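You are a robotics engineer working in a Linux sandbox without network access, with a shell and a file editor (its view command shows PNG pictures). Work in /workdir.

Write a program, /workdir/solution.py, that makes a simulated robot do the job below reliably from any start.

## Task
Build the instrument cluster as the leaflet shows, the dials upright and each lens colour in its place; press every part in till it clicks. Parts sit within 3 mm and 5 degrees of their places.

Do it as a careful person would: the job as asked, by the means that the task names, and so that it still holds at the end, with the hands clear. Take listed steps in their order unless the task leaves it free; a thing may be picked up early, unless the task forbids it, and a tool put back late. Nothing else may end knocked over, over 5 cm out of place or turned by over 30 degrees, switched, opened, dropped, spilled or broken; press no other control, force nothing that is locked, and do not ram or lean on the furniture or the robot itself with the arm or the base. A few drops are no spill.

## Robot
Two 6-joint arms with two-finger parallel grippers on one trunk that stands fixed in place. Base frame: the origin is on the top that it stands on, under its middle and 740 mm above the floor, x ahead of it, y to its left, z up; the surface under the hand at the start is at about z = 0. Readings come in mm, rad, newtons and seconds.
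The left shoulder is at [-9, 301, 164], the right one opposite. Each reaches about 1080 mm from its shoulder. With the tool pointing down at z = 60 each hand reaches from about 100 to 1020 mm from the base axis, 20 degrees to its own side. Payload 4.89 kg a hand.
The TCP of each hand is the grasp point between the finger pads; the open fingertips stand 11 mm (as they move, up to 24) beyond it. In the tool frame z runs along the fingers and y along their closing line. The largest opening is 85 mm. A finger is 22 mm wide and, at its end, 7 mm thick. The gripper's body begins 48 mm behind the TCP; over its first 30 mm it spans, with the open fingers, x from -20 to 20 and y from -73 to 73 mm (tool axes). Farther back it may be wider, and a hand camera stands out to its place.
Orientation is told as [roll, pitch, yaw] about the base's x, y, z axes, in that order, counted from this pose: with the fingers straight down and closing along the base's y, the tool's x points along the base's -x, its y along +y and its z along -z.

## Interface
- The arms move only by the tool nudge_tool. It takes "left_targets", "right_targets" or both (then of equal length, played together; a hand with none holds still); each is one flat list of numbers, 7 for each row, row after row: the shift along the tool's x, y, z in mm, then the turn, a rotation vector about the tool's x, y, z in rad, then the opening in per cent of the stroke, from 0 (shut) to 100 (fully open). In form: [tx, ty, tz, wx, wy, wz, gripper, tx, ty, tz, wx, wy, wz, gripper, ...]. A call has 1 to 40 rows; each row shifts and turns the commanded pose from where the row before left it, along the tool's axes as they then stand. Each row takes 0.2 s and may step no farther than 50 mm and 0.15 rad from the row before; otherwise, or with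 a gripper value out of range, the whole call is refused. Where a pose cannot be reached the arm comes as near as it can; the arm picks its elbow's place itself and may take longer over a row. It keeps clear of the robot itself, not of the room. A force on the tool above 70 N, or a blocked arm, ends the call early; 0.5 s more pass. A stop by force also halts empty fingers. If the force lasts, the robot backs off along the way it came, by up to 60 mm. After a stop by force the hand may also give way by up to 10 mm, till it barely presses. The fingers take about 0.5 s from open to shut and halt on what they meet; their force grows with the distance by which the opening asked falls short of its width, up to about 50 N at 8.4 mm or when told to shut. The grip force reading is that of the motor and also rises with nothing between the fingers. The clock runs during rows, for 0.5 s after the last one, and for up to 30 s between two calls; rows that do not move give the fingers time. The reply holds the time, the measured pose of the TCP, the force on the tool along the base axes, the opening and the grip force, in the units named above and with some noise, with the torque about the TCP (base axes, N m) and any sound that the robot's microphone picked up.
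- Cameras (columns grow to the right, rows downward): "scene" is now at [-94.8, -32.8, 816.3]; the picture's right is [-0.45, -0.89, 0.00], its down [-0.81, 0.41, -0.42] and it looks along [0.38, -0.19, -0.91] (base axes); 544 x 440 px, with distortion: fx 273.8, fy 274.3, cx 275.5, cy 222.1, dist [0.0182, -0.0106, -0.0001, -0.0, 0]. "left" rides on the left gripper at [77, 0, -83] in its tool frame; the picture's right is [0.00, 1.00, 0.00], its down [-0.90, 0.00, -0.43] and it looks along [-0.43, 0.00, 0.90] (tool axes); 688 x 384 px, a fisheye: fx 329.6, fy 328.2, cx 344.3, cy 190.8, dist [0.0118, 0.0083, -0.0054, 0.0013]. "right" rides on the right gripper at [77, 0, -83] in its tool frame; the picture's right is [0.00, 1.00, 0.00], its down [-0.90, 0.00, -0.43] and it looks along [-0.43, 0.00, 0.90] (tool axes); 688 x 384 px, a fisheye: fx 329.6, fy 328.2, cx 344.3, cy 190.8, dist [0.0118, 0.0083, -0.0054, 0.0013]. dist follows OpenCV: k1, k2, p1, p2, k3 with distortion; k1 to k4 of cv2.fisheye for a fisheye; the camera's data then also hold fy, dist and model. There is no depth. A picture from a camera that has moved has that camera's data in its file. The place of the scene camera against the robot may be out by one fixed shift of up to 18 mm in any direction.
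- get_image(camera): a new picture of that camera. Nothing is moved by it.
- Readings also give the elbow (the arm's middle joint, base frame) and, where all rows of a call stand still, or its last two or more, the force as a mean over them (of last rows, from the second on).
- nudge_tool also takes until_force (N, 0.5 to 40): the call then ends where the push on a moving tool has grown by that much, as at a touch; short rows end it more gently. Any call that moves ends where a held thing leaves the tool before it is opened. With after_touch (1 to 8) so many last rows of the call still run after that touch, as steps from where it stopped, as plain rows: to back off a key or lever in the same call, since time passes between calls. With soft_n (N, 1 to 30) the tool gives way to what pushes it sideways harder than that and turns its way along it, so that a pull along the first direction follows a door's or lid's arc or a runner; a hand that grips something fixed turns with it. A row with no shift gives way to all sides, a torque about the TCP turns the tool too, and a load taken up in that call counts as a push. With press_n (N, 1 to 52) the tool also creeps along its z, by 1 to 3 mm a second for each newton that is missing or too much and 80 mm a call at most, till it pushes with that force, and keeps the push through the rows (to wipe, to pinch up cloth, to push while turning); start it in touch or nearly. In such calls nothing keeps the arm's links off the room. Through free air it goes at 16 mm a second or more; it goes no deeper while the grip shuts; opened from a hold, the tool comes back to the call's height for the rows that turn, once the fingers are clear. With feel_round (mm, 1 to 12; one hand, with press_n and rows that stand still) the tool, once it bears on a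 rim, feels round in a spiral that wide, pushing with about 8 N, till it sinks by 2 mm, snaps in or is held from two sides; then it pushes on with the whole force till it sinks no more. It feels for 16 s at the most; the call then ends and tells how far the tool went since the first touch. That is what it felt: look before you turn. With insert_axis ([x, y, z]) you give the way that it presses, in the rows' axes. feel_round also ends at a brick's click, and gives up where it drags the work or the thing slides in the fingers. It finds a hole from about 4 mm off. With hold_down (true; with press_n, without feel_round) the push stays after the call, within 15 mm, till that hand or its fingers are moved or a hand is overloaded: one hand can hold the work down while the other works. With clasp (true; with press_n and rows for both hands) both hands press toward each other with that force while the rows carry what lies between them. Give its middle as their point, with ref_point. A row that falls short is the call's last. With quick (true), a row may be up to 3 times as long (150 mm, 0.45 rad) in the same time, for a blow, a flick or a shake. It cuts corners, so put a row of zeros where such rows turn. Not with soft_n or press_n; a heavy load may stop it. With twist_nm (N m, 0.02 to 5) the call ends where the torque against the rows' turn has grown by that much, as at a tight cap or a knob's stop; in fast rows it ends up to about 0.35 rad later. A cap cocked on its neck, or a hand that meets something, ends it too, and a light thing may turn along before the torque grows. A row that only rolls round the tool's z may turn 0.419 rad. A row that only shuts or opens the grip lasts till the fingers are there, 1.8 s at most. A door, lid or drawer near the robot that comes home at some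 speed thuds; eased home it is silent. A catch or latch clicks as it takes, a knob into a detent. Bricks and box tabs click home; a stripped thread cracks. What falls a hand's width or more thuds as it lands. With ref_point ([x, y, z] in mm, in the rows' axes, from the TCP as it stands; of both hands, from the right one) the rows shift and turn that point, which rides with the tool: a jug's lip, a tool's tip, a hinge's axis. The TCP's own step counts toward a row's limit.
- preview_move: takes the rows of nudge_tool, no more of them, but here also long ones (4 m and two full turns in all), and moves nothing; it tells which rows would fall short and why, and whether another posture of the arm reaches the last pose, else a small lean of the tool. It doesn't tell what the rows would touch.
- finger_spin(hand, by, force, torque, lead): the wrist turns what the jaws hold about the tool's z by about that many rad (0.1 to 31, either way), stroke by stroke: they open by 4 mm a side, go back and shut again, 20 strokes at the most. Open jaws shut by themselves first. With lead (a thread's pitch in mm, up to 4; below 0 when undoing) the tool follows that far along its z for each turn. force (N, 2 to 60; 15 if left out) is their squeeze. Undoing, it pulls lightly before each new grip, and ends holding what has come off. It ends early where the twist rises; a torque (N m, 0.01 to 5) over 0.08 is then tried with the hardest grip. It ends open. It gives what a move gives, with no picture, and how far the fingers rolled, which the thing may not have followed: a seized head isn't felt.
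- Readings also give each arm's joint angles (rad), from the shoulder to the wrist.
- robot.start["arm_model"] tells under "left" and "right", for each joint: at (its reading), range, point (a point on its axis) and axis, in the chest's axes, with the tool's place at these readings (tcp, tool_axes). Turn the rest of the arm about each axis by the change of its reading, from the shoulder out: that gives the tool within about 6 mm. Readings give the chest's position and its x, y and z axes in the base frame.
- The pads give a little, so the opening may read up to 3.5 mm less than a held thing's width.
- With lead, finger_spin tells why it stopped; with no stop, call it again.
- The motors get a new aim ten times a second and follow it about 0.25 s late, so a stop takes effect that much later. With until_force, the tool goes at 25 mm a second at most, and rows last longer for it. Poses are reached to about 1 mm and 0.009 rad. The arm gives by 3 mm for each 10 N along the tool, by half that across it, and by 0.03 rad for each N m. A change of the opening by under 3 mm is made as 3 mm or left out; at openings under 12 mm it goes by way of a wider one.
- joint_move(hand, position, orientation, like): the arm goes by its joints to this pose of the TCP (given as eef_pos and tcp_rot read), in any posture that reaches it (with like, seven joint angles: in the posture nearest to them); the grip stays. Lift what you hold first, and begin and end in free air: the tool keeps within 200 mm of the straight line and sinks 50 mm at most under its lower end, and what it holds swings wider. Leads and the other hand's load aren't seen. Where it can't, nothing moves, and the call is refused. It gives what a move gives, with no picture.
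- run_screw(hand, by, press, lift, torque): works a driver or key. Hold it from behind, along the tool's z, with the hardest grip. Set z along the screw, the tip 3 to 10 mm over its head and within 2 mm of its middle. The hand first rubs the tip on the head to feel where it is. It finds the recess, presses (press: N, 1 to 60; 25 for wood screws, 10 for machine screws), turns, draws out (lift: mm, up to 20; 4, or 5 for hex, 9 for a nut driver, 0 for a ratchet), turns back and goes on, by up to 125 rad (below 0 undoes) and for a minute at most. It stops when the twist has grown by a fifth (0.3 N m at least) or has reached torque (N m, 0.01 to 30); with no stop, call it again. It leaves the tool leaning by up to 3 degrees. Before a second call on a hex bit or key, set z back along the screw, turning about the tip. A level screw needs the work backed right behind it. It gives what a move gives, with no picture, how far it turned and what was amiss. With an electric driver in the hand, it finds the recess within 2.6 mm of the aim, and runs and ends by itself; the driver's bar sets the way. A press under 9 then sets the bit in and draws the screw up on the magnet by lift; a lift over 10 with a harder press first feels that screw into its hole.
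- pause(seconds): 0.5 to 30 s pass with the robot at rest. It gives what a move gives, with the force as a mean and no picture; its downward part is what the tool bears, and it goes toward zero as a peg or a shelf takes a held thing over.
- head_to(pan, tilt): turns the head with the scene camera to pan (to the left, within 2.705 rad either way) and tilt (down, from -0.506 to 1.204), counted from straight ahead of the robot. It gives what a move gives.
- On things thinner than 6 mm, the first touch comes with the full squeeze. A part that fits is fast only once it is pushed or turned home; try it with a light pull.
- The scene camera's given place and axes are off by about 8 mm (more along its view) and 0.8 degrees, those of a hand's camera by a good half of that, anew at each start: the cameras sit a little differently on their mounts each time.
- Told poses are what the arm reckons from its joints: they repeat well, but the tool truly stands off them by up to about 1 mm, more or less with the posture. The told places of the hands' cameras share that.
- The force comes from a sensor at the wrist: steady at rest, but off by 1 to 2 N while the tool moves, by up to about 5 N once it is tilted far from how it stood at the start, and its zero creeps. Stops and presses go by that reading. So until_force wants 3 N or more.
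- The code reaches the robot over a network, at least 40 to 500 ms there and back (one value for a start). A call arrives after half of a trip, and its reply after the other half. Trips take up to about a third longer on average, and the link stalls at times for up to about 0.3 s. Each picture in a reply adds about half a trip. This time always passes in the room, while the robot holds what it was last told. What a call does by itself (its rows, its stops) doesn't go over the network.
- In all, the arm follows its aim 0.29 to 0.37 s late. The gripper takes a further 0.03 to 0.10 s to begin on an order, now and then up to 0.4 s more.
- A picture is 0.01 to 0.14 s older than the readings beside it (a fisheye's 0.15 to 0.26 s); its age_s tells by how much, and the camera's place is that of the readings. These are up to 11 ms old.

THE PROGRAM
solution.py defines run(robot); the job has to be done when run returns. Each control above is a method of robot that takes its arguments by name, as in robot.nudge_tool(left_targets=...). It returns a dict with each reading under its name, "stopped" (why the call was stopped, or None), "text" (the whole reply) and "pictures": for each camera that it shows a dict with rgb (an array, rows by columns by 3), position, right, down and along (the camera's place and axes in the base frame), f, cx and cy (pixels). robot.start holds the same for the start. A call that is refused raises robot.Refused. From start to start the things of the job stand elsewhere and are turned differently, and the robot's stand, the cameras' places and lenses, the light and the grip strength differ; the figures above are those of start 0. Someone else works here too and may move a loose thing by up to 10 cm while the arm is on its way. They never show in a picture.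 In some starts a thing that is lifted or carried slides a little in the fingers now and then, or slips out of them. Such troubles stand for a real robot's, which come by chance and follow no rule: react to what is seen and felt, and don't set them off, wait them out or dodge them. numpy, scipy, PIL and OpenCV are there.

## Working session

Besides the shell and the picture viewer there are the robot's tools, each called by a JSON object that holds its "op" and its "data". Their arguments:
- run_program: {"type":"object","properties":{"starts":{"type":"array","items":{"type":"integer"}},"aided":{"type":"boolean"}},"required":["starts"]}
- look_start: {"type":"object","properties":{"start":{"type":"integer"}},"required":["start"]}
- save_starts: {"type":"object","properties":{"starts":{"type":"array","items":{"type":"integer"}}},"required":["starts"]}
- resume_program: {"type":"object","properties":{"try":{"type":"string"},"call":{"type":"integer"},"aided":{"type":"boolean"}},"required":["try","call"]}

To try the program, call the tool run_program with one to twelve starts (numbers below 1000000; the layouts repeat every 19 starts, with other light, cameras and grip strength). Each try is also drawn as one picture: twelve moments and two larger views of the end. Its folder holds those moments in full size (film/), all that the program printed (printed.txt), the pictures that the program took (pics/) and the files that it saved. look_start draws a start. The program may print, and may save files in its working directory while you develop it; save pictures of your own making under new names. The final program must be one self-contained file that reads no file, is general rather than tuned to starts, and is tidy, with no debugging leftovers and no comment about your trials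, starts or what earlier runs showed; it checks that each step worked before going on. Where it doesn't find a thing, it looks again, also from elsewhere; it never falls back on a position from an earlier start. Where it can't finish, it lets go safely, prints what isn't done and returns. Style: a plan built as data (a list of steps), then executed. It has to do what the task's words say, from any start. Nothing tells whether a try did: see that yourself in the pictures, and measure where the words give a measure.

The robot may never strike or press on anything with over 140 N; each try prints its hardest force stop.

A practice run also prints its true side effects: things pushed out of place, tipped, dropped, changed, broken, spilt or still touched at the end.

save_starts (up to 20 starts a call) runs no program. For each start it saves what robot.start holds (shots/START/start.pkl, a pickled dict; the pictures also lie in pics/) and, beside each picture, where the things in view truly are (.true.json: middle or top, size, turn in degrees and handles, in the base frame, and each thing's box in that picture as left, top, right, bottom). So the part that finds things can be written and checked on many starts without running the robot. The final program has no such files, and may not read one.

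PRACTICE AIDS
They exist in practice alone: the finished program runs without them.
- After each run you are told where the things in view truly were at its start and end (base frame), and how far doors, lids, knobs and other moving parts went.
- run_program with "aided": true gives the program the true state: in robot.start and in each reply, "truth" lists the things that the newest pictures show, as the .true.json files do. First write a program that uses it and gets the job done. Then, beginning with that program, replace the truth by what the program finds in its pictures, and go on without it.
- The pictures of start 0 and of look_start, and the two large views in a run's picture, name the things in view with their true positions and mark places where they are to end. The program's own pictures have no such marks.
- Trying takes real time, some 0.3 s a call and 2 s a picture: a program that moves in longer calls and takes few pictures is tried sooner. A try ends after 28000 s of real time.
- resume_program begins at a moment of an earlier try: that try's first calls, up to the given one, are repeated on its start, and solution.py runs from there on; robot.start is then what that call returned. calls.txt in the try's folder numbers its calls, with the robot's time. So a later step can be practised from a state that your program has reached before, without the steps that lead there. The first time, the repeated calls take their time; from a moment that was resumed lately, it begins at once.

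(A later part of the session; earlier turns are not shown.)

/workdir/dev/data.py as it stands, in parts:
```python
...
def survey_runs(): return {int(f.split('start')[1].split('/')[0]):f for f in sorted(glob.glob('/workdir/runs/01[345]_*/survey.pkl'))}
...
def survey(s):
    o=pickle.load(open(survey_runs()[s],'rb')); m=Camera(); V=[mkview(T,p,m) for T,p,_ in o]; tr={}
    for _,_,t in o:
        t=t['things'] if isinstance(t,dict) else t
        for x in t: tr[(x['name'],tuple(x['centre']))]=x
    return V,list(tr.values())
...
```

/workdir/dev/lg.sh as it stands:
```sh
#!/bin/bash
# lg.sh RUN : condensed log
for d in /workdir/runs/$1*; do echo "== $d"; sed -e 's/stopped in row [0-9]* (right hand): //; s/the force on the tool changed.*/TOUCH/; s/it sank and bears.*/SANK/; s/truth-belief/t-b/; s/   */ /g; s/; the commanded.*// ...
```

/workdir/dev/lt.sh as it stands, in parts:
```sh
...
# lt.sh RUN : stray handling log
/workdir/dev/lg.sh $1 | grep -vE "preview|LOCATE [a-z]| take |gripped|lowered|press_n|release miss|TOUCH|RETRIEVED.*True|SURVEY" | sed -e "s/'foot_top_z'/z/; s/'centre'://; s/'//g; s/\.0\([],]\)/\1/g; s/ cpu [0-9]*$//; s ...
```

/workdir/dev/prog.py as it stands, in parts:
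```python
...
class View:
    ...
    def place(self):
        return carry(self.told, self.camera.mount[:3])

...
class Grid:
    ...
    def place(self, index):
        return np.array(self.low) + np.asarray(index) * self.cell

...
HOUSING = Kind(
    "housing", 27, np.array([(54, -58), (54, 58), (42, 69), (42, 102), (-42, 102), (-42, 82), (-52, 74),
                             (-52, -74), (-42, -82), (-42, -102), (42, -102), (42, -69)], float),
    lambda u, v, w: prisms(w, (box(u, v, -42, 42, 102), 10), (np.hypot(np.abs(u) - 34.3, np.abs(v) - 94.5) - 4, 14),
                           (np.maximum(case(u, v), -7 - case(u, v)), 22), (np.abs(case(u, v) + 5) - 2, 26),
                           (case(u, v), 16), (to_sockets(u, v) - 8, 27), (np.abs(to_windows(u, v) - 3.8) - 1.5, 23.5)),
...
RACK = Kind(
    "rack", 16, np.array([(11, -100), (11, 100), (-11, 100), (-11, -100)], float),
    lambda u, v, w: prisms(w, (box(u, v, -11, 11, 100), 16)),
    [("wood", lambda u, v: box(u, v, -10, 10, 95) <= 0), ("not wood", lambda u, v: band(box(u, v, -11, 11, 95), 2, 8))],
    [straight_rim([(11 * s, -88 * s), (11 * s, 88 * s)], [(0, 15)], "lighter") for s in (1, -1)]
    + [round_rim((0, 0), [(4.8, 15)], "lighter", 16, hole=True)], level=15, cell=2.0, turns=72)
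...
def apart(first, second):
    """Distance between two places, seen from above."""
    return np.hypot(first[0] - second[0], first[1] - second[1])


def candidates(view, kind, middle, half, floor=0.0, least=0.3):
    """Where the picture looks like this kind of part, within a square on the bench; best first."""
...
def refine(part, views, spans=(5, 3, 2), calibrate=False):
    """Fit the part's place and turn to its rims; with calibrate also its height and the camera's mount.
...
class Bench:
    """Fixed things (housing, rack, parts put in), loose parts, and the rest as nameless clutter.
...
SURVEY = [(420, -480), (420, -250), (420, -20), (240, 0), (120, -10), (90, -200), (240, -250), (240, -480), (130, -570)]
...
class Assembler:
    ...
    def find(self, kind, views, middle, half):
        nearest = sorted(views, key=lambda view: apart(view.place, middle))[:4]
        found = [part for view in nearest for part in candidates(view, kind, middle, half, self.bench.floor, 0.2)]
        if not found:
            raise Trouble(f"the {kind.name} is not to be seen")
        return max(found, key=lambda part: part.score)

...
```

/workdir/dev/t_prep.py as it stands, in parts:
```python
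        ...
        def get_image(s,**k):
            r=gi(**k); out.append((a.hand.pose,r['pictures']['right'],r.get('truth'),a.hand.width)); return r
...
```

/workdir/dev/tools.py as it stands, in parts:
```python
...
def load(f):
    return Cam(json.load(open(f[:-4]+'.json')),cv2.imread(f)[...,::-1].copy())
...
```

```bash
cd /workdir; dev/lg.sh 045_start87 | sed -n 1,140p | cut -c1-170
```

```text
== /workdir/runs/045_start87
 1 4 SURVEY
 74 81 STEP bulb socket 5
 78 113 take at [292 40 1] az73 lean1.05 w12 fit1 edge0 room5.0 free40 score 0.94
 82 120 gripped 12.0
 92 140 {'until_force': 5} [ 316.3 -303.9 55.2] F [0. 1. 2.] w 12.0 [] TOUCH
 92 140 lowered at [ 304 -324 33] az-119 lean1.05 w12 fit1 edge0 room4.3 free40 miss [0.6 0.3 1.5]
 93 149 {'press_n': 42, 'feel_round': 4} [ 317.1 -302.1 50. ] F [0. 1. 2.] w 12.0 ['heard: snap'] SANK
 94 150 release miss [-0.4 -0.2 0.1] F [-0. 1. 0.]
 96 152 STEP bulb socket 4
 100 161 take at [ 486 -329 1] az16 lean0.00 w12 fit0 edge0 room5.0 free40 score 0.91
 104 168 gripped 12.5
 107 175 {'until_force': 5} [ 459.9 -395.4 25.8] F [0. 0. 1.] w 12.5 [] TOUCH
 107 175 lowered at [ 460 -400 1] az-89 lean0.00 w12 fit0 edge0 room5.0 free40 miss [-0.1 -0.4 -0.2]
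 107 175 release miss [-0.1 -0.4 -0.2] F [0. 0. 1.]
 114 189 take at [ 460 -400 1] az-267 lean1.05 w12 fit1 edge0 room5.0 free39 score 0.94
 118 196 gripped 12.0
 127 213 {'until_force': 5} [ 315. -272. 54.6] F [0. 1. 1.] w 12.0 [] TOUCH
 127 213 lowered at [ 304 -292 33] az-120 lean1.05 w12 fit1 edge0 room3.8 free40 miss [-0.3 0.6 1.2]
 128 230 {'press_n': 42, 'feel_round': 4} [ 316.4 -272.4 54.2] F [-9. 16. 8.] w 12.0 [] 
 129 233 {'press_n': 52} [ 316. -272. 47.4] F [-17. 12. 51.] w 12.0 ['heard: snap'] 
 130 235 release miss [ 0.1 0.1 -5.1] F [-6. -1. 6.]
 132 238 STEP bulb socket 3
 136 248 take at [193 -19 1] az70 lean0.00 w24 fit0 edge0 room5.0 free40 score 0.97
 140 255 gripped 24.0
 149 268 {'until_force': 5} [220. 20.3 26.4] F [ 0. -0. 1.] w 24.0 [] TOUCH
 149 268 lowered at [220 20 1] az0 lean0.00 w24 fit0 edge0 room5.0 free40 miss [ 0.7 0.1 -0.1]
 149 268 release miss [ 0.7 0.1 -0.1] F [ 0. -0. 1.]
 155 278 take at [221 20 1] az-269 lean1.05 w12 fit1 edge0 room5.0 free40 score 1.00
 159 285 gripped 12.0
 165 302 {'until_force': 5} [ 315.5 -240.3 54.6] F [0. 1. 1.] w 12.0 [] TOUCH
 165 302 lowered at [ 304 -260 33] az-120 lean1.05 w12 fit1 edge0 room4.6 free40 miss [0.1 0.4 1.2]
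 166 309 {'press_n': 42, 'feel_round': 4} [ 316.6 -238.2 50. ] F [-0. 1. 1.] w 12.0 ['heard: snap'] SANK
 167 310 release miss [ 0. -0.1 0.3] F [-0. 0. 0.]
 169 312 STEP bulb socket 2
 173 322 take at [ 471 -221 1] az32 lean0.00 w24 fit0 edge0 room5.0 free40 score 0.94
 177 329 gripped 24.0
 180 334 {'until_force': 5} [ 461.2 -239.8 26.2] F [0. 0. 1.] w 24.0 [] TOUCH
 180 334 lowered at [ 460 -240 1] az0 lean0.00 w24 fit0 edge0 room5.0 free40 miss [0.6 0.2 0.1]
 180 334 release miss [0.7 0.2 0.1] F [0. 0. 1.]
 186 343 take at [ 461 -241 1] az-88 lean1.05 w12 fit1 edge0 room5.0 free40 score 0.92
 191 350 gripped 12.0
 195 359 {'until_force': 5} [ 315.3 -208.4 54.9] F [0. 1. 1.] w 12.0 [] TOUCH
 195 359 lowered at [ 304 -228 33] az-119 lean1.05 w12 fit1 edge0 room3.5 free40 miss [0.2 0.2 1.5]
 196 367 {'press_n': 42, 'feel_round': 4} [ 316.3 -207.7 51.8] F [0. 2. 1.] w 12.0 ['heard: snap'] SANK
 197 368 release miss [-0.3 -0.2 0.3] F [-0. 0. 0.]
 199 371 STEP bulb socket 1
 204 382 take at [136 6 1] az-198 lean-0.15 w24 fit0 edge0 room5.0 free40 score 0.72
 210 392 SAY The bulb for socket 1: the fingers closed to 0 mm instead of 24.
 219 409 take at [124 -48 1] az67 lean0.80 w10 fit0 edge1 room5.0 free20 score 1.00
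 223 416 gripped 8.8
 228 425 {'until_force': 5} [170. -2.5 26.8] F [ 0. -0. 2.] w 8.8 [] TOUCH
 228 425 lowered at [180 -20 1] az-240 lean0.80 w10 fit0 edge0 room5.0 free18 miss [ 0.1 0.3 -0.4]
 228 425 release miss [ 0.2 0.4 -0.4] F [ 0. -0. 2.]
 234 436 take at [186 -18 1] az-57 lean1.05 w12 fit1 edge0 room5.0 free40 score 0.83
 238 444 gripped 12.0
 243 455 {'until_force': 5} [ 315.8 -175.6 55.4] F [0. 1. 1.] w 12.0 [] TOUCH
 243 455 lowered at [ 304 -196 33] az-119 lean1.05 w12 fit1 edge0 room2.2 free40 miss [0.4 0.5 1.4]
 244 464 {'press_n': 42, 'feel_round': 4} [ 316.3 -174.1 51.5] F [0. 1. 1.] w 12.0 ['heard: snap'] SANK
 245 465 release miss [ 0. -0.3 0.6] F [-0. 0. 0.]
 247 468 STEP speedometer the left well
 251 476 take at [ 122 -101 1] az70 lean0.00 w55 fit1 edge0 room5.0 free40 score 0.96
 255 485 gripped 56.0
 259 499 {'until_force': 5} [ 354.1 -220.5 61.1] F [-0. 0. 0.] w 56.0 [] TOUCH
 259 499 lowered at [ 354 -220 16] az-142 lean0.00 w55 fit1 edge0 room5.0 free40 miss [ 0.7 -0. 9.9]
 260 509 {'press_n': 48, 'feel_round': 4} [ 352.4 -221.4 43.3] F [0. 0. 0.] w 55.5 [] SANK
 261 512 {'press_n': 52} [ 352.3 -221.5 42.8] F [-14. -4. 51.] w 55.5 [] 
 262 514 release miss [-1.5 -1.3 -8.3] F [2. 1. 6.]
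 274 534 {'until_force': 5} [ 353.6 -219.6 66.2] F [1. 0. 0.] w 37.5 [] TOUCH
 274 534 lowered at [ 354 -220 16] DRAG[0. 0. 0.] az15 lean0.00 w37 fit0 edge0 room5.0 free40 miss [-0.4 0.4 1.3]
 275 536 {'press_n': 52} [ 353.5 -219.2 64.9] F [-16. -3. 52.] w 36.8 ['heard: snap'] 
 276 538 {} [ 353.8 -219.4 65.3] F [-0. 1. 0.] w 36.5 [] the held thing left the tool
 278 540 {'until_force': 5} [ 353.8 -219.7 64.8] F [0. 1. 2.] w 37.5 [] TOUCH
 279 541 PRESS_HOME speedometer True
 279 541 STEP fuel gauge the right well
 283 545 take at [430 -43 1] az61 lean0.00 w45 fit1 edge0 room5.0 free40 score 0.95
 287 554 gripped 45.5
 290 562 {'until_force': 5} [ 354.1 -296.8 53.7] F [ 0. 0. -0.] w 45.5 [] TOUCH
 290 562 lowered at [ 354 -297 16] az-229 lean0.00 w45 fit1 edge0 room5.0 free40 miss [0.3 0.1 2. ]
 291 569 {'press_n': 48, 'feel_round': 4} [ 354.2 -296.9 52.3] F [0. 0. 1.] w 45.5 ['heard: snap'] SANK
 292 570 release miss [0.2 0.2 0.6] F [ 1. 0. -1.]
 294 573 STEP cover the housing
 298 583 take at [ 282 -453 1] az-8 lean0.00 w44 fit0 edge0 room5.0 free40 score 0.84
 302 592 gripped 44.0
 311 608 {'until_force': 5} [414.7 -30.1 35.7] F [ 1. -0. -1.] w 44.0 [] TOUCH
 311 608 lowered at [380 -60 1] az0 lean0.00 w44 fit0 edge0 room5.0 free40 miss [ 0.3 0.3 -0.3]
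 311 608 release miss [ 0.4 0.2 -0.4] F [ 1. -0. -1.]
 317 616 take at [380 -61 1] az-89 lean0.00 w35 fit1 edge0 room5.0 free40 score 0.77
 321 626 gripped 35.2
 327 638 {'until_force': 5} [ 354.3 -261.2 67.1] F [-0. 0. 0.] w 35.2 [] TOUCH
 327 638 lowered at [ 338 -255 22] az0 lean0.00 w35 fit1 edge0 room1.4 free40 miss [0.6 0.2 2. ]
 328 647 {'press_n': 48, 'feel_round': 4} [ 354.1 -261.2 65.6] F [2. 0. 0.] w 35.2 ['heard: snap'] SANK
 329 648 release miss [ 0.7 -0.2 0.3] F [ 0. -0. -0.]
 347 666 STEP large bezel the left window
 351 672 take at [264 -66 1] az45 lean0.00 w58 fit1 edge0 room5.0 free40 score 0.94
 355 680 gripped 57.5
 360 689 {'until_force': 5} [ 353.1 -220.4 71.4] F [ 1. 0. -0.] w 57.5 [] TOUCH
 360 689 lowered at [ 354 -220 44] az15 lean0.00 w58 fit1 edge0 room5.0 free40 miss [-0.1 -0.3 0.7]
 361 696 {'press_n': 45, 'feel_round': 4} [ 353.5 -220. 69.3] F [ 0. -0. -0.] w 57.5 [] SANK
 362 699 {'press_n': 52} [ 354.2 -219.9 67.6] F [-13. -4. 52.] w 57.5 [] 
 363 701 release miss [ 0.4 0.4 -2.9] F [2. 1. 8.]
 375 717 {'until_force': 5} [ 354.5 -220.1 79.8] F [0. 0. 0.] w 46.5 [] TOUCH
 375 717 lowered at [ 354 -220 44] DRAG[0. 0. 0.] az15 lean0.00 w46 fit0 edge0 room5.0 free40 miss [ 0.5 -0.1 0.1]
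 376 719 {'press_n': 52} [ 354.7 -220. 77.9] F [-10. -2. 53.] w 48.5 ['heard: snap'] 
 378 722 {} [ 352.6 -220.2 78.6] F [ 0. -2. 2.] w 46.0 [] the held thing left the tool
 380 724 {'until_force': 5} [ 355.2 -219.9 79.1] F [0. 0. 1.] w 46.0 [] TOUCH
 381 726 PRESS_HOME large bezel True
 381 726 STEP small bezel the right window
 385 730 take at [ 418 -155 1] az15 lean0.00 w48 fit1 edge0 room5.0 free40 score 0.99
 389 738 gripped 48.0
 394 747 {'until_force': 5} [ 353.3 -296.9 75.6] F [ 0. 0. -1.] w 48.0 [] TOUCH
 394 747 lowered at [ 354 -297 44] az0 lean0.00 w48 fit1 edge0 room5.0 free40 miss [0.2 0.1 3.7]
 395 754 {'press_n': 45, 'feel_round': 4} [ 352.7 -297.1 70.4] F [ 2. -0. -2.] w 48.0 ['heard: snap'] SANK
 396 754 release miss [ 0.1 -0.2 -1.5] F [ 2. -0. -3.]
 398 757 STEP green lens hole 2
 402 761 take at [ 440 -321 1] az0 lean0.00 w22 fit1 edge0 room5.0 free40 score 0.86
 406 768 gripped 21.5
 412 779 {'until_force': 5} [ 306.9 -223.1 76.3] F [-0. 0. 0.] w 21.5 [] TOUCH
 412 779 lowered at [ 307 -223 43] az15 lean0.00 w22 fit1 edge0 room3.3 free40 miss [0.2 0.2 2.1]
 413 786 {'press_n': 35, 'feel_round': 4} [ 306.1 -223.4 75. ] F [1. 0. 1.] w 21.5 ['heard: snap'] SANK
 414 786 release miss [-0.1 0.2 0.8] F [1. 0. 0.]
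 416 789 STEP red lens hole 4
 420 795 take at [ 271 -310 1] az0 lean0.07 w22 fit0 edge1 room1.9 free32 score 0.73
 430 808 gripped 21.5
 438 820 {'until_force': 5} [ 434. -359.5 33.7] F [ 0. 0. -0.] w 21.5 [] TOUCH
 438 820 lowered at [ 440 -360 1] az0 lean0.07 w22 fit0 edge0 room5.0 free40 miss [ 0.1 0.3 -0.2]
 438 820 release miss [ 0.2 0.3 -0.2] F [ 0. 0. -0.]
 444 827 take at [ 440 -360 1] az-15 lean0.00 w22 fit1 edge0 room5.0 free40 score 0.97
 448 834 gripped 22.0
 451 840 {'until_force': 5} [ 307.1 -287. 76.2] F [0. 0. 1.] w 22.0 [] TOUCH
 451 840 lowered at [ 307 -287 43] az0 lean0.00 w22 fit1 edge0 room3.3 free40 miss [0.3 0.1 2. ]
 452 846 {'press_n': 35, 'feel_round': 4} [ 306.7 -286.3 74.8] F [ 0. -0. 1.] w 22.0 ['heard: snap'] SANK
 453 847 release miss [-0.1 0. 0.6] F [ 0. -1. 0.]
 455 849 STEP orange lens hole 1
 459 856 take at [ 294 -131 1] az75 lean0.00 w22 fit1 edge0 room5.0 free40 score 0.72
 463 863 gripped 22.0
 467 869 {'until_force': 5} [ 306.8 -191. 75.4] F [ 0. -0. 0.] w 22.0 [] TOUCH
 467 869 lowered at [ 307 -191 43] az59 lean0.00 w22 fit1 edge0 room2.7 free40 miss [-0.1 0.2 1.9]
 468 875 {'press_n': 35, 'feel_round': 4} [ 306.7 -191.8 74.5] F [ 0. -0. 0.] w 22.0 ['heard: snap'] SANK
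 469 876 release miss [-0.1 0. 1. ] F [ 0. 0. -0.]
```

```bash
cd /workdir; for s in 91 92; do dev/lg.sh 045_start$s | grep -B5 -A6 "closed to 0" | cut -c1-170; echo; done; dev/lg.sh 045_start91 | grep -c "snap"; dev/lg.sh 045_start87 | grep -c "snap"
```

```text
 362 692 lowered at [ 354 -297 44] az0 lean0.00 w48 fit1 edge0 room5.0 free40 miss [ 0. -0.3 1.1]
 363 698 {'press_n': 45, 'feel_round': 4} [ 353.6 -297.1 70.4] F [ 0. 0. -1.] w 47.9 ['heard: snap'] SANK
 364 699 release miss [-0. -0.2 -1.8] F [ 1. 1. -2.]
 366 702 STEP green lens hole 2
 370 710 take at [ 140 -295 0] az-135 lean-0.30 w22 fit1 edge0 room5.0 free8 score 0.89
 376 721 SAY The green lens for hole 2: the fingers closed to 0 mm instead of 22.
 381 727 take at [ 139 -296 0] az-120 lean-0.45 w22 fit0 edge0 room5.0 free39 score 0.80
 385 734 gripped 21.4
 388 744 {'until_force': 5} [249.8 -99.7 28.3] F [ 2. -1. 1.] w 21.4 [] TOUCH
 388 744 lowered at [ 260 -100 0] az0 lean-0.45 w22 fit0 edge0 room5.0 free40 miss [-0.1 0.3 0. ]
 388 744 release miss [-0.1 0.4 0. ] F [ 2. -1. 1.]
 398 757 take at [ 261 -100 0] az30 lean0.00 w22 fit1 edge0 room5.0 free40 score 0.78

 88 140 lowered at [ 304 -324 33] az-119 lean1.05 w12 fit1 edge0 room4.4 free40 miss [0.2 0.2 1.3]
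 89 147 {'press_n': 42, 'feel_round': 4} [ 316.7 -302.9 52. ] F [ 1. 0. -1.] w 12.0 ['heard: snap'] SANK
 90 148 release miss [ 0. -0.2 0.4] F [ 1. 0. -1.]
 92 151 STEP bulb socket 4
 96 158 take at [ 271 -127 1] az6 lean0.00 w24 fit0 edge0 room5.0 free40 score 0.97
 102 168 SAY The bulb for socket 4: the fingers closed to 0 mm instead of 24.
 111 182 take at [ 411 -350 1] az38 lean0.00 w12 fit0 edge0 room5.0 free40 score 0.76
 115 189 gripped 12.4
 124 203 {'until_force': 5} [ 420. -104.2 26.7] F [-0. 1. 1.] w 12.4 [] TOUCH
 124 203 lowered at [ 420 -100 1] az-269 lean0.00 w12 fit0 edge0 room5.0 free40 miss [-0.1 -0.2 0. ]
 124 203 release miss [ 0. -0.2 0. ] F [-0. 1. 1.]
 131 217 take at [420 -99 1] az-90 lean1.05 w12 fit1 edge0 room3.1 free32 score 0.79
--
 412 747 lowered at [ 307 -287 43] az0 lean0.00 w22 fit1 edge0 room2.1 free40 miss [-0.1 0.1 2.1]
 413 753 {'press_n': 35, 'feel_round': 4} [ 306.1 -286.7 73.6] F [-0. 0. -2.] w 22.0 ['heard: snap'] SANK
 414 754 release miss [-0.2 -0. 0.6] F [-1. 0. -2.]
 416 756 STEP orange lens hole 1
 420 764 take at [ 133 -289 1] az-135 lean-0.30 w22 fit1 edge0 room5.0 free13 score 0.92
 426 775 SAY The orange lens for hole 1: the fingers closed to 0 mm instead of 22.
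 431 780 take at [ 134 -292 1] az-120 lean-0.45 w22 fit0 edge0 room5.0 free40 score 0.69
 435 787 gripped 21.6
 444 804 {'until_force': 5} [170. -99.8 29.6] F [-1. -2. 1.] w 21.6 [] TOUCH
 444 804 lowered at [ 180 -100 1] az0 lean-0.45 w22 fit0 edge0 room5.0 free40 miss [-0.3 0.1 -0.1]
 444 804 release miss [-0.3 0.2 -0.1] F [-1. -2. 1.]
 454 815 take at [ 180 -100 1] az45 lean0.00 w22 fit1 edge0 room5.0 free40 score 0.86

15
15
```

```bash
cd /workdir; sed -n 368,382p runs/045_start91/calls.txt | cut -c1-400; echo; sed -n 418,430p runs/045_start92/calls.txt | cut -c1-300; cat dev/sheet.py
```

```text
368 709.2 s nudge_tool
369 710.3 s nudge_tool
370 710.5 s get_image
371 712.4 s nudge_tool
372 713.7 s nudge_tool
373 716.3 s nudge_tool
374 717.7 s nudge_tool
375 719.5 s nudge_tool
376 720.9 s nudge_tool
377 722.5 s nudge_tool
378 723.1 s preview_move
379 725.6 s nudge_tool
380 726.6 s nudge_tool
381 726.8 s get_image
382 729.3 s nudge_tool

418 763.2 s nudge_tool
419 764.1 s nudge_tool
420 764.3 s get_image
421 766.6 s nudge_tool
422 767.7 s nudge_tool
423 770.3 s nudge_tool
424 771.6 s nudge_tool
425 773.7 s nudge_tool
426 775.0 s nudge_tool
427 776.3 s nudge_tool
428 776.9 s preview_move
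429 779.2 s nudge_tool
430 780.1 s nudge_tool
import sys,glob,cv2,numpy as np
run=sorted(glob.glob('/workdir/runs/'+sys.argv[1]+'*'))[-1]
f=[x for x in sorted(glob.glob(run+'/pics/*.png')) if '/000_' not in x]
sel=eval('f'+sys.argv[2]) if sys.argv[2][0]=='[' else [f[int(i)] for i in sys.argv[2].split(',')]
crop=len(sys.argv)>3
ims=[]
for x in sel:
    im=cv2.imread(x)
    im=cv2.resize(im,(688,384)) if 'scene' in x else im[::-1,::-1]
    if crop: im=cv2.resize(im[20:250,200:490],None,fx=1.4,fy=1.4,interpolation=cv2.INTER_CUBIC)
    im=np.ascontiguousarray(im); cv2.putText(im,x.split('/')[-1][:-4]+' #%d'%f.index(x),(3,im.shape[0]-6),0,0.5,(0,255,255),1); ims.append(im)
n=4 if crop else 2
while len(ims)%n: ims.append(ims[0]*0)
cv2.imwrite('/workdir/pics/a.png',np.vstack([np.hstack(ims[i:i+n]) for i in range(0,len(ims),n)])); print(len(f))
```

```bash
cd /workdir; cat > /tmp/probe.py <<'EOF'
import numpy as np
def run(robot):
    s = robot.start
    print(s['text'][:1500])
    r = robot.get_image(camera='right')
    t = r['truth']; t = t['things'] if isinstance(t, dict) else t
    print([(x['name'], x['centre']) for x in t if 'lens' in x['name']])
    r = robot.get_image(camera='scene')
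    for k in range(3):
        r = robot.nudge_tool(right_targets=[0,0,0,0,0,0,[28,20,0][k]]*2)
        print(r['right_grip_width'], r['right_eef_pos'], r['right_wrist_force'], r['stopped'])
        r = robot.get_image(camera='right')
        t = r['truth']; t = t['things'] if isinstance(t, dict) else t
        print([(x['name'], x['centre']) for x in t if 'green lens' in x['name']])
EOF
cp /tmp/probe.py solution.py
```

```text
(no output)
```

{"op": "resume_program", "data": {"try": "045_start91", "call": 373, "aided": true}}

```text
start 91: the program ran to its end; ended at 722 s after 8 calls; force stops 0; side effects: ic lens1 is still touched; picture: runs/046_start91/film.png
truly, at the start (base frame, mm): warning bulb middle [276.0, 25.0, 6.0], turned 151.0 degrees; warning bulb middle [246.0, -165.0, 6.0], turned -135.0 degrees; warning bulb middle [271.0, -323.0, 6.0], turned 146.0 degrees; warning bulb middle [386.0, -379.0, 6.0], turned 78.0 degrees; speedometer middle [268.0, -48.0, 13.0], turned -168.0 degrees; fuel gauge middle [71.0, -97.0, 13.0], turned -84.0 degrees; cluster cover middle [254.0, -467.0, 20.0], turned -6.0 degrees; large bezel middle [386.0, -102.0, 7.0], turned -1.0 degrees; small bezel middle [399.0, -9.0, 7.0], turned 150.0 degrees; orange lens middle [169.0, -122.0, 8.0], turned 50.0 degrees; green lens middle [140.0, -295.0, 8.0], turned -8.0 degrees; blue lens middle [180.0, -232.0, 8.0], turned 67.0 degrees; red lens middle [453.0, -384.0, 8.0], turned -158.0 degrees; orange lens middle [436.0, -163.0, 8.0], turned 127.0 degrees; friction plate middle [408.0, -635.0, 12.0], turned -90.0 degrees; leaflet middle [618.0, -289.0, 133.0], turned -92.0 degrees
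truly, at the end (base frame, mm): warning bulb middle [307.0, -223.0, 32.0], turned 60.0 degrees; warning bulb middle [307.0, -287.0, 32.0], turned 59.0 degrees; warning bulb middle [307.0, -255.0, 32.0], turned 61.0 degrees; warning bulb middle [307.0, -319.0, 32.0], turned 61.0 degrees; speedometer middle [356.0, -220.0, 29.0], turned -90.0 degrees; cluster cover middle [339.0, -255.0, 42.0], turned -90.0 degrees; large bezel middle [354.0, -220.0, 50.0], turned -15.0 degrees; small bezel middle [354.0, -297.0, 50.0], turned 122.0 degrees; orange lens middle [169.0, -122.0, 8.0], turned 50.0 degrees; green lens middle [138.0, -298.0, 8.0], turned -7.0 degrees; blue lens middle [180.0, -232.0, 8.0], turned 67.0 degrees; red lens middle [453.0, -384.0, 8.0], turned -158.0 degrees; orange lens middle [436.0, -163.0, 8.0], turned 127.0 degrees; friction plate middle [142.0, -635.0, 12.0], turned -90.0 degrees; friction plate middle [275.0, -635.0, 12.0], turned -90.0 degrees; footrest nut middle [313.0, 85.0, 7.0], turned -90.0 degrees
clock: 716.3
left_eef_pos: [245.9, 172.4, 639.7]
left_tcp_rot: [0.0, 0.0, 0.0]
left_wrist_force: [0.7, -0.7, -0.2]
left_ft_torque: [0.16, 0.09, -0.02]
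left_grip_width: 85.1
left_finger_force: 0.1
left_joint angles: [0.478, -0.176, 0.0, 0.88, 0.703, 1.571, 0.48]
left_elbow: [-9.0, 448.1, 582.2]
right_eef_pos: [144.9, -290.5, 35.2]
right_tcp_rot: [-0.002, -0.302, -2.354]
right_wrist_force: [-0.3, 0.8, 1.1]
right_ft_torque: [-0.07, -0.1, 0.0]
right_grip_width: 36.0
right_finger_force: 0.0
right_joint angles: [0.288, -0.59, 0.0, 2.77, 1.913, 1.712, 2.662]
right_elbow: [-169.0, -480.0, 517.1]
right joints allow a turn about the tool's z of: [0.349, -0.349]
chest position: [0.0, 0.1, 164.1]
chest axes: [[1.0, 0.0, 0.0], [0.0, 1.0, 0.0], [0.0, 0.0, 1.0]]
head pan, tilt: [-0.705, 0.995]
[('orange lens', [169.0, -122.0, 8.0]), ('green lens', [140.0, -295.0, 8.0]), ('blue lens', [180.0, -232.0, 8.0]), ('red lens', [453.0, -384.0, 8.0]), ('orange lens', [436.0, -163.0, 8.0])]
24.1 [144.9, -290.6, 35.2] [-0.5, 0.9, 1.0] None
[('green lens', [140.0, -295.0, 8.0])]
16.5 [145.3, -290.4, 37.6] [0.6, -0.1, 6.3] None
[('green lens', [139.0, -297.0, 8.0])]
0.0 [146.4, -289.8, 39.2] [-2.5, 0.7, 15.8] None
[('green lens', [138.0, -298.0, 8.0])]
```

```bash
cd /workdir; python dev/sheet.py 046 '[:]' c; ls runs/046_start91/pics
```

```text
5
423_right.json
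423_right.png
424_scene.json
424_scene.png
426_right.json
426_right.png
428_right.json
428_right.png
430_right.json
430_right.png
```

View /workdir/pics/a.png

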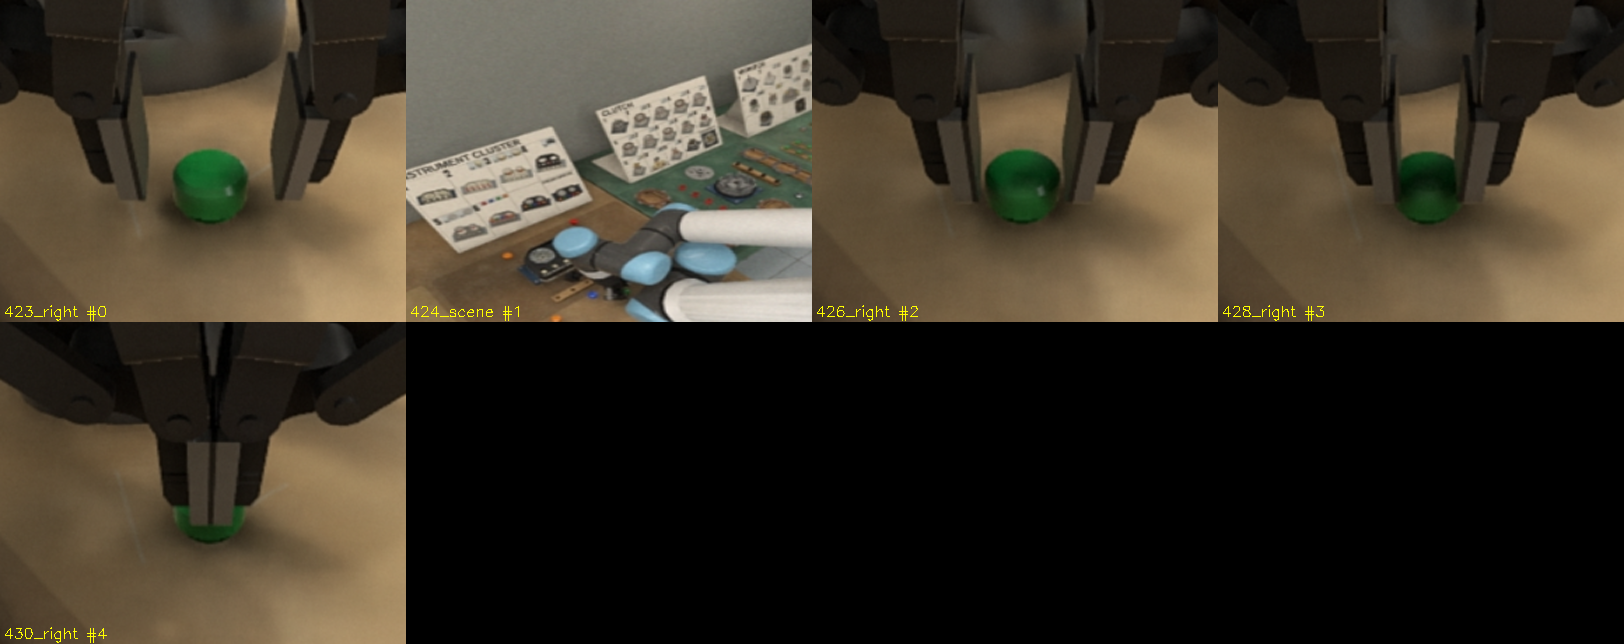

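```bash
cd /workdir; cat > /tmp/q.py <<'EOF'
import pickle,sys
for run,lo,hi in (('045_start87',195,225),('045_start92',90,135)):
    R=pickle.load(open(f'/workdir/runs/{run}/rec.pkl','rb'))
    print(run)
    for r in R:
        if lo<=r['n']<=hi:
            t=r['truth']; t=t['things'] if isinstance(t,dict) else t
            print(r['n'],r['tool'][:3,3].round(),[(x['centre'],x['yaw']) for x in t or [] if 'bulb' in x['name'] and x['centre'][2]<20])
EOF
python /tmp/q.py
```

```text
045_start87
204 [143.   3.  96.] [([136.0, 7.0, 6.0], -112.0)]
215 [150.   1.  96.] [([124.0, -47.0, 6.0], -22.0)]
219 [139. -13.  88.] [([124.0, -47.0, 6.0], -22.0)]
045_start92
96 [ 270. -126.   96.] [([413.0, -350.0, 6.0], -143.0), ([458.0, -346.0, 6.0], 162.0), ([517.0, -506.0, 6.0], 152.0), ([271.0, -127.0, 6.0], 96.0)]
107 [ 270. -122.   96.] [([413.0, -350.0, 6.0], -143.0), ([458.0, -346.0, 6.0], 162.0), ([517.0, -506.0, 6.0], 152.0), ([302.0, -37.0, 6.0], -42.0)]
111 [ 407. -353.   96.] [([413.0, -350.0, 6.0], -143.0), ([458.0, -346.0, 6.0], 162.0), ([517.0, -506.0, 6.0], 152.0), ([302.0, -37.0, 6.0], -42.0)]
131 [ 420. -142.   81.] [([420.0, -99.0, 6.0], -91.0), ([458.0, -346.0, 6.0], 162.0), ([517.0, -506.0, 6.0], 152.0), ([302.0, -37.0, 6.0], -42.0)]
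```

```bash
cd /workdir; cat dev/data.py dev/d1.py dev/ed.py dev/build.sh; awk 'length>120' src/*.py | wc -l; python -m pyflakes --version; python -m black --version; python -m flake8 --version; nproc
```

```text
import glob,pickle,json,os,sys
from prog import *
from tools import save,grid as tile
START=pickle.load(open('/workdir/shots/0/start.pkl','rb')); LK=Linkage(START,"right")
def survey_runs(): return {int(f.split('start')[1].split('/')[0]):f for f in sorted(glob.glob('/workdir/runs/01[345]_*/survey.pkl'))}
def mkview(T,p,mount,w=85):
    return View(p,T,mount,np.vstack([*LK.links(T),HEAD_POST,placed(T,gripper_shape(w))]))
def survey(s):
    o=pickle.load(open(survey_runs()[s],'rb')); m=Camera(); V=[mkview(T,p,m) for T,p,_ in o]; tr={}
    for _,_,t in o:
        t=t['things'] if isinstance(t,dict) else t
        for x in t: tr[(x['name'],tuple(x['centre']))]=x
    return V,list(tr.values())
def u8(a): return np.clip(a,0,255).astype(np.uint8)
def up(a): return np.ascontiguousarray(a[::-1,::-1])
def close(s,run='016'):
    o=pickle.load(open(f'/workdir/runs/{run}_start{s}/close.pkl','rb')); m=Camera(); tr={}
    for _,_,t,_ in o:
        t=t['things'] if isinstance(t,dict) else t
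        for x in t: tr[(x['name'],tuple(x['centre']))]=x
    return [(mkview(T,p,m),tag,T) for T,p,_,tag in o],list(tr.values())
KINDS={k.name:k for k in (BULB,SPEEDOMETER,FUEL_GAUGE,LARGE_BEZEL,SMALL_BEZEL,ORANGE_LENS,GREEN_LENS,BLUE_LENS,RED_LENS,COVER)}
def kind_of(n): return KINDS.get(n.replace('warning ','').replace('cluster ',''))
def true_part(t):
    k=kind_of(t['name']); cen=np.array(t['centre'],float); a=np.radians(t['yaw']+90)
    if k.needle: cen-=2*heading(a)
    if k is COVER: cen-=heading(a)
    if k is BULB: a-=np.pi/2
    return Part(k,pose([cen[0],cen[1],t['foot_top_z'][0]],about_z(a)))
def vis(v,mode='cool'):
    c=v.channels
    if mode=='cool': return u8(np.dstack([128+c[...,1]*200]*3))
    l=c[...,0]+4.75; d=c[...,1]-0.42; g=c[...,2]+0.05; r=np.stack([-d/2-g/3,2*g/3,d/2-g/3],-1); e=np.exp(r); return u8(e/e.mean(-1,keepdims=True)*np.exp(l)[...,None]-6)
def overlay(v,p,size=300,span=4,mode='cool',mag=1.25):
    pts=np.vstack([r.outline(carry(inverse(p.frame),v.place)) for r in p.kind.rims]); px=v.project(carry(p.frame,pts))
    c=(px.max(0)+px.min(0))/2; h=(px.max(0)-px.min(0)).max()/2*mag
    g=np.stack(np.meshgrid(np.linspace(-h,h,size),np.linspace(-h,h,size)),-1)+c
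    im=cv2.remap(vis(v,mode),g.astype('f4'),None,cv2.INTER_CUBIC); f=lambda q:tuple(int(x) for x in ((q-c+h)/(2*h)*(size-1)).round())
    for q in px: cv2.circle(im,f(q),1,(255,0,0),-1)
    for q in trace(v,p,span)[1]: cv2.circle(im,f(q),1,(0,255,0),-1)
    return up(im)
def calibrated(s):
    V,tr=close(s); H=candidates(V[3][0],HOUSING,np.array([330,-250.]),60)[0]
    refine(H,[v for v,tag,_ in V if tag=='survey'],(6,4)); sh=refine(H,[v for v,tag,_ in V if tag in('survey','housing')],(14,9,5,3,2,2),True)
    return V,tr,H,sh
def prep_file(s):
    return sorted(glob.glob(f'/workdir/runs/*_start{s}/prep.pkl'))[-1]
def prep(s):
    """views (calibrated), truth, housing"""
    o=pickle.load(open(prep_file(s),'rb')); m=Camera(); V=[mkview(x[0],x[1],m,round(x[3])) for x in o]; tr={}
    for x in o:
        t=x[2]; t=t['things'] if isinstance(t,dict) else t
        for y in t or []: tr[(y['name'],tuple(y['centre']))]=y
    a=Assembler.__new__(Assembler); a.bench=Bench(); f=f'/tmp/cal{s}.pkl'
    if os.path.exists(f): m.mount,F,RF=pickle.load(open(f,'rb'))
    else:
        H=a.find(HOUSING,V[:9],np.array([320.,-280]),200); refine(H,V[:9],(8,5)); refine(H,V,(14,9,5,3,2,2),True); F=H.frame; a.bench.floor=F[2,3]
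        R=a.find(RACK,V[:9],H.place-[110,0,0],80); refine(R,V[:9]); RF=R.frame; pickle.dump((m.mount,F,RF),open(f,'wb'))
    a.bench.floor=F[2,3]; a.bench.fixed=[Part(HOUSING,F),Part(RACK,RF)]
    return V,list(tr.values()),a.bench
def rec(run):
    d=sorted(glob.glob('/workdir/runs/'+run+'*'))[-1]; return pickle.load(open(d+'/rec.pkl','rb'))
def rviews(R):
    m=Camera(); V=[mkview(r['tool'],r['pic'],m,round(r['width'])) for r in R]; m.mount=R[-1]['mount']; return V
def things(r):
    t=r['truth']; return (t['things'] if isinstance(t,dict) else t) or []
def sheet(ims,n):
    ims=list(ims); ims+=[ims[0]*0]*(-len(ims)%n); cv2.imwrite('/workdir/pics/a.png',np.vstack([np.hstack(ims[i:i+n]) for i in range(0,len(ims),n)])[...,::-1])
def bench_of(run,n):
    d=sorted(glob.glob('/workdir/runs/'+run+'*'))[-1]; S=pickle.load(open(d+'/states.pkl','rb'))[n]; K={k.name:k for k in LOOSE_KINDS+[HOUSING,RACK]}; b=Bench(); de=lambda ps:[Part(K[n],f,s) for n,f,s in ps]
    b.floor=S['floor']; b.fixed,b.loose,b.hints=de(S['fixed']),de(S['loose']),de(S['hints']); b.heap_up(S['heights'].astype(float)); return b,S
LKL=Linkage(START,"left"); LK.others=np.vstack([HEAD_POST,LKL.links(LKL.tool([-0.55,280,640,0,0,0.5]))[0]])
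def crop(v,c,h,size=300,mode='rgb',pts=None):
    c=np.array(c,float); px=v.project(c); d=np.linalg.norm(v.place-c); hh=h/d*330
    g=np.stack(np.meshgrid(np.linspace(-hh,hh,size),np.linspace(-hh,hh,size)),-1)+px
    im=cv2.remap(vis(v,mode),g.astype('f4'),None,cv2.INTER_CUBIC)
    if pts is not None:
        for q in v.project(pts): cv2.circle(im,tuple(int(x) for x in ((q-px+hh)/(2*hh)*(size-1)).round()),1,(255,0,255),-1)
    return up(im)
"""dry run of the planner on true layouts"""
from data import *
import time
from multiprocessing import Pool
cv2.setNumThreads(1)
def world(s):
    f=f'/tmp/w{s}.pkl'
    if not os.path.exists(f):
        V,tr,b=prep(s); pickle.dump((tr,b.floor,[p.frame for p in b.fixed]),open(f,'wb'))
    tr,floor,F=pickle.load(open(f,'rb')); b=Bench(); b.floor=floor; b.fixed=[Part(HOUSING,F[0]),Part(RACK,F[1])]
    b.loose=[true_part(t) for t in tr if kind_of(t['name'])]
    for p in b.loose: p.frame[2,3]=floor; p.score=1
    b.heap_up(pickle.load(open(f'/tmp/bench{s}.pkl','rb'))[1]*~b.shadow([0,0,1e6])); return b
def one(s):
    b=world(s); pl=Planner(LK,b); at=aimed(np.r_[300,-250,330.],attitude(0,.25)); out=[]; t0=time.time()
    H=[]
    def go(goal,shape,loaded=False):
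        a=at
        if loaded:
            outward=(placed(a,shape)[:,:3]-LK.shoulder)*[1,1,0]; d=np.linalg.norm(outward,axis=1); lack=106-d.min()
            if lack>0: a=shifted(a,2*UP+lack*outward[d.argmin()]/d.min())
        w=next(pl.ways(a,goal,shape,loaded),None)
        if w and loaded: H.extend((placed(t,shape)[:,2]-shape[:,3]).min() for t in w[1:-2])
        return w is not None
    for st in PLAN:
        parts=[p for p in b.loose if p.kind is st.kind]; part=parts[0]; tag=st.kind.name[:3]
        for k in range(4):
            for t in itertools.islice(pl.takes(st,part),25):
                lp=t.lookout
                if b.room(placed(lp,gripper_shape(70.)))>=3 and go(lp,gripper_shape(70.)): break
            else: tag+='!NOTAKE%s'%part.place[:2].round().astype(int).tolist(); b.forget(part); break
            if t.grip.drag is not None: part.frame=shifted(part.frame,t.grip.drag); tag+='D%d'%np.linalg.norm(t.grip.drag); continue
            b.forget(part); at=t.tool; sh=np.vstack([gripper_shape(t.grip.width),load_shape(st.kind,t.grip)])
            tag+=('F' if not t.grip.fits else '')+('(r%.1f)'%t.room if t.room<2 else '')
            for u in itertools.islice(pl.seats(st,t.grip) if t.grip.fits else pl.rests(st.kind,t.grip,at[:3,3]),12):
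                if go(shifted(u.tool,13*UP),sh,True): break
            else: tag+='!NOPUT'; break
            at=shifted(u.tool,25*UP)
            if t.grip.fits: b.fixed.append(u.part); tag+='(s%.1f)'%u.room if u.room<1.5 else ''; break
            part=u.part; b.loose.append(part)
        out.append(tag)
    print(s,int(time.time()-t0),' '.join(out),np.percentile(H,[25,50,75,95]).round(),flush=True)
if __name__=='__main__': Pool(2).map(one,list(map(int,sys.argv[1:])),1)
def sub(f,a,b,n=1):
    f='/workdir/src/'+f if '/' not in f else f
    s=open(f).read(); assert s.count(a)>=1,(f,a); open(f,'w').write(s.replace(a,b,n))
def cut(f,a,b,new):
    f='/workdir/src/'+f if '/' not in f else f
    s=open(f).read(); i=s.index(a); j=s.index(b,i+1) if b else len(s); open(f,'w').write(s[:i]+new+s[j:])
#!/bin/bash
cd /workdir
cat src/*.py > dev/prog.py
if [ -n "$1" ]; then cat dev/prog.py "$@" > solution.py; else cp dev/prog.py solution.py; fi
python3 -m py_compile solution.py && wc -l solution.py
47
2
python3.13: No module named pyflakes
python3.13: No module named black
python3.13: No module named flake8
```

```bash
cd /workdir/dev; ./build.sh; cat > /tmp/h.py <<'EOF'
import sys; sys.path.insert(0,'/workdir/dev')
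from data import *
import time
for s in sorted(survey_runs()):
    V,tr=survey(s); t0=time.time()
    found=[(p,apart(p.place,v.place)) for v in V for p in candidates(v,HOUSING,v.place+[40,0,0],200,0,0.2)]
    best,d=max(found,key=lambda p:p[0].score)
    rest=[p.score for p,_ in found if apart(p.place,best.place)>30]
    a=Assembler.__new__(Assembler); a.bench=Bench(); old=a.find(HOUSING,V,np.array([320.,-280]),200)
    print(s,best.place.round(),round(np.degrees(best.yaw)),'%.2f'%best.score,int(d),'other',np.round(max(rest,default=0),2),'old',old.place.round(),round(np.degrees(old.yaw)),'%.2f'%old.score,'%.1fs'%(time.time()-t0))
EOF
python /tmp/h.py
```

```text
1804 solution.py
19 [ 287. -212.    0.] 0 0.54 62 other 0.24 old [ 286. -212.    0.] 0 0.51 11.1s
20 [ 292. -405.    0.] 0 0.73 89 other 0.22 old [ 292. -404.    0.] 0 0.74 10.9s
21 [ 339. -253.    0.] 0 0.44 98 other 0.21 old [ 340. -251.    0.] 0 0.43 11.1s
22 [ 324. -255.    0.] 0 0.56 243 other 0 old [ 331. -254.    0.] 0 0.52 10.4s
23 [ 334. -243.    0.] 0 0.51 95 other 0 old [ 334. -245.    0.] 0 0.53 10.6s
24 [ 337. -307.    0.] 0 0.77 114 other 0 old [ 337. -305.    0.] 0 0.73 10.9s
25 [ 340. -358.    0.] 0 0.47 156 other 0.2 old [ 340. -359.    0.] 0 0.51 10.9s
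26 [ 335. -257.    0.] 0 0.77 95 other 0.2 old [ 337. -257.    0.] 0 0.75 10.7s
27 [ 339. -256.    0.] 0 0.76 98 other 0 old [ 340. -257.    0.] 0 0.85 10.6s
28 [ 335. -263.    0.] 0 0.61 96 other 0 old [ 334. -260.    0.] 0 0.66 10.4s
29 [ 336. -262.    0.] 0 0.71 96 other 0 old [ 334. -260.    0.] 0 0.73 10.7s
30 [ 334. -262.    0.] 0 0.61 96 other 0 old [ 334. -260.    0.] 0 0.60 10.6s
31 [ 289. -211.    0.] 0 0.78 200 other 0 old [ 292. -209.    0.] 0 0.75 9.9s
32 [ 339. -257.    0.] 0 0.63 98 other 0.22 old [ 340. -257.    0.] 0 0.62 8.3s
33 [ 277. -209.    0.] 0 0.65 188 other 0.23 old [ 283. -209.    0.] 0 0.54 9.3s
34 [ 339. -257.    0.] 0 0.55 98 other 0.21 old [ 337. -257.    0.] 0 0.55 10.0s
35 [ 328. -254.    0.] 0 0.56 245 other 0 old [ 334. -251.    0.] 0 0.62 10.1s
36 [ 335. -191.    0.] 0 0.42 190 other 0 old [ 328. -209.    0.] 0 0.45 10.0s
37 [ 334. -256.    0.] 0 0.78 95 other 0 old [ 334. -254.    0.] 0 0.85 10.1s
```

```bash
cd /workdir/dev; cat > /tmp/h.py <<'EOF'
import sys; sys.path.insert(0,'/workdir/dev')
from data import *
import time
from multiprocessing import Pool
cv2.setNumThreads(1)
def find(kind,V,middle,half,floor=0):
    found=[(p.score-apart(p.place,v.place)/700,p) for v in V for p in candidates(v,kind,middle,half,floor,0.2)]
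    sc,best=max(found,key=lambda p:p[0]); return best,sc,max([s for s,p in found if apart(p.place,best.place)>30],default=-1)
def one(s):
    V,tr=survey(s); t0=time.time()
    best,sc,other=find(HOUSING,V,np.mean(SURVEY,0),240); t1=time.time()
    a=Assembler.__new__(Assembler); a.bench=Bench(); old=a.find(HOUSING,V,np.array([320.,-280]),200)
    p0=best.place.copy(); refine(best,V,(8,5)); refine(old,V,(8,5))
    r,rs,ro=find(RACK,V,best.place-[110,0,0],80); r0=a.find(RACK,V,best.place-[110,0,0],80); refine(r,V); refine(r0,V)
    print(s,(p0-best.place).round()[:2],'%.2f other %.2f'%(sc,other),'vs old',(old.place-best.place).round(1)[:2],'| rack %.2f other %.2f'%(rs,ro),(r.place-r0.place).round(1)[:2],round(np.degrees(r.yaw-r0.yaw))%180,(r.place-best.place).round()[:2],'%.1fs'%(t1-t0),flush=True)
if __name__=='__main__': Pool(2).map(one,sorted(survey_runs()),1)
EOF
python /tmp/h.py
```

```text
20 [-1.  1.] 0.59 other -0.26 vs old [-0.  -1.5] | rack 0.51 other 0.15 [0. 0.] 0 [-119.    3.] 7.4s
19 [-0. -1.] 0.44 other -0.03 vs old [ 0. -0.] | rack 0.71 other -0.00 [ 0.2 -5.6] 0 [-114.    4.] 7.4s
21 [-3. -2.] 0.31 other -1.00 vs old [ 0. -0.] | rack 0.77 other 0.16 [-0.   0.1] 0 [-114.    5.] 7.5s
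22 [-1. -1.] 0.42 other -1.00 vs old [-0.  0.] | rack 0.77 other 0.13 [0. 0.] 0 [-114.    4.] 7.3s
24 [ 1. -2.] 0.60 other -1.00 vs old [-0.2  1.5] | rack 0.71 other 0.16 [0. 0.] 0 [-116.    4.] 7.9s
23 [-3. -1.] 0.31 other -1.00 vs old [0. 0.] | rack 0.78 other 0.16 [0. 0.] 0 [-114.    4.] 7.9s
25 [-3. -2.] 0.25 other -1.00 vs old [-0. -0.] | rack 0.58 other 0.12 [0. 0.] 0 [-114.    6.] 7.8s
26 [ 0. -0.] 0.62 other -1.00 vs old [ 0. -0.] | rack 0.80 other 0.13 [0. 0.] 0 [-115.    5.] 8.1s
27 [0. 1.] 0.61 other -1.00 vs old [ 0.1 -0. ] | rack 0.85 other 0.16 [0. 0.] 0 [-117.    4.] 7.7s
28 [-2. -0.] 0.46 other -1.00 vs old [-0. -0.] | rack 0.81 other 0.14 [0. 0.] 0 [-115.    6.] 7.7s
29 [-2.  1.] 0.56 other -1.00 vs old [-0.  0.] | rack 0.83 other 0.13 [0. 0.] 0 [-116.    5.] 7.8s
30 [-1.  1.] 0.48 other -1.00 vs old [-0. -0.] | rack 0.79 other 0.14 [0. 0.] 0 [-116.    5.] 7.7s
32 [-3.  1.] 0.40 other -1.00 vs old [-0.  0.] | rack 0.76 other 0.16 [0. 0.] 0 [-115.    5.] 7.7s
31 [1. 1.] 0.63 other -1.00 vs old [0. 0.] | rack 0.74 other 0.02 [-0.  0.] 0 [-116.    5.] 7.9s
34 [-2. -1.] 0.36 other -1.00 vs old [-0. -0.] | rack 0.75 other 0.13 [0. 0.] 0 [-114.    5.] 7.9s
33 [1. 0.] 0.47 other -0.06 vs old [ 0. -0.] | rack 0.69 other 0.03 [-0. -0.] 0 [-115.    5.] 8.0s
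35 [ 0. -2.] 0.42 other -1.00 vs old [0. 0.] | rack 0.84 other 0.16 [0. 0.] 0 [-115.    5.] 7.2s
36 [-1.  1.] 0.17 other -0.07 vs old [ -0.3 -11.1] | rack 0.72 other 0.16 [0. 0.] 0 [-112.   -1.] 7.3s
37 [-1.  3.] 0.64 other -1.00 vs old [ 0.1 -0.3] | rack 0.82 other 0.13 [0. 0.] 0 [-116.    6.] 8.6s
```

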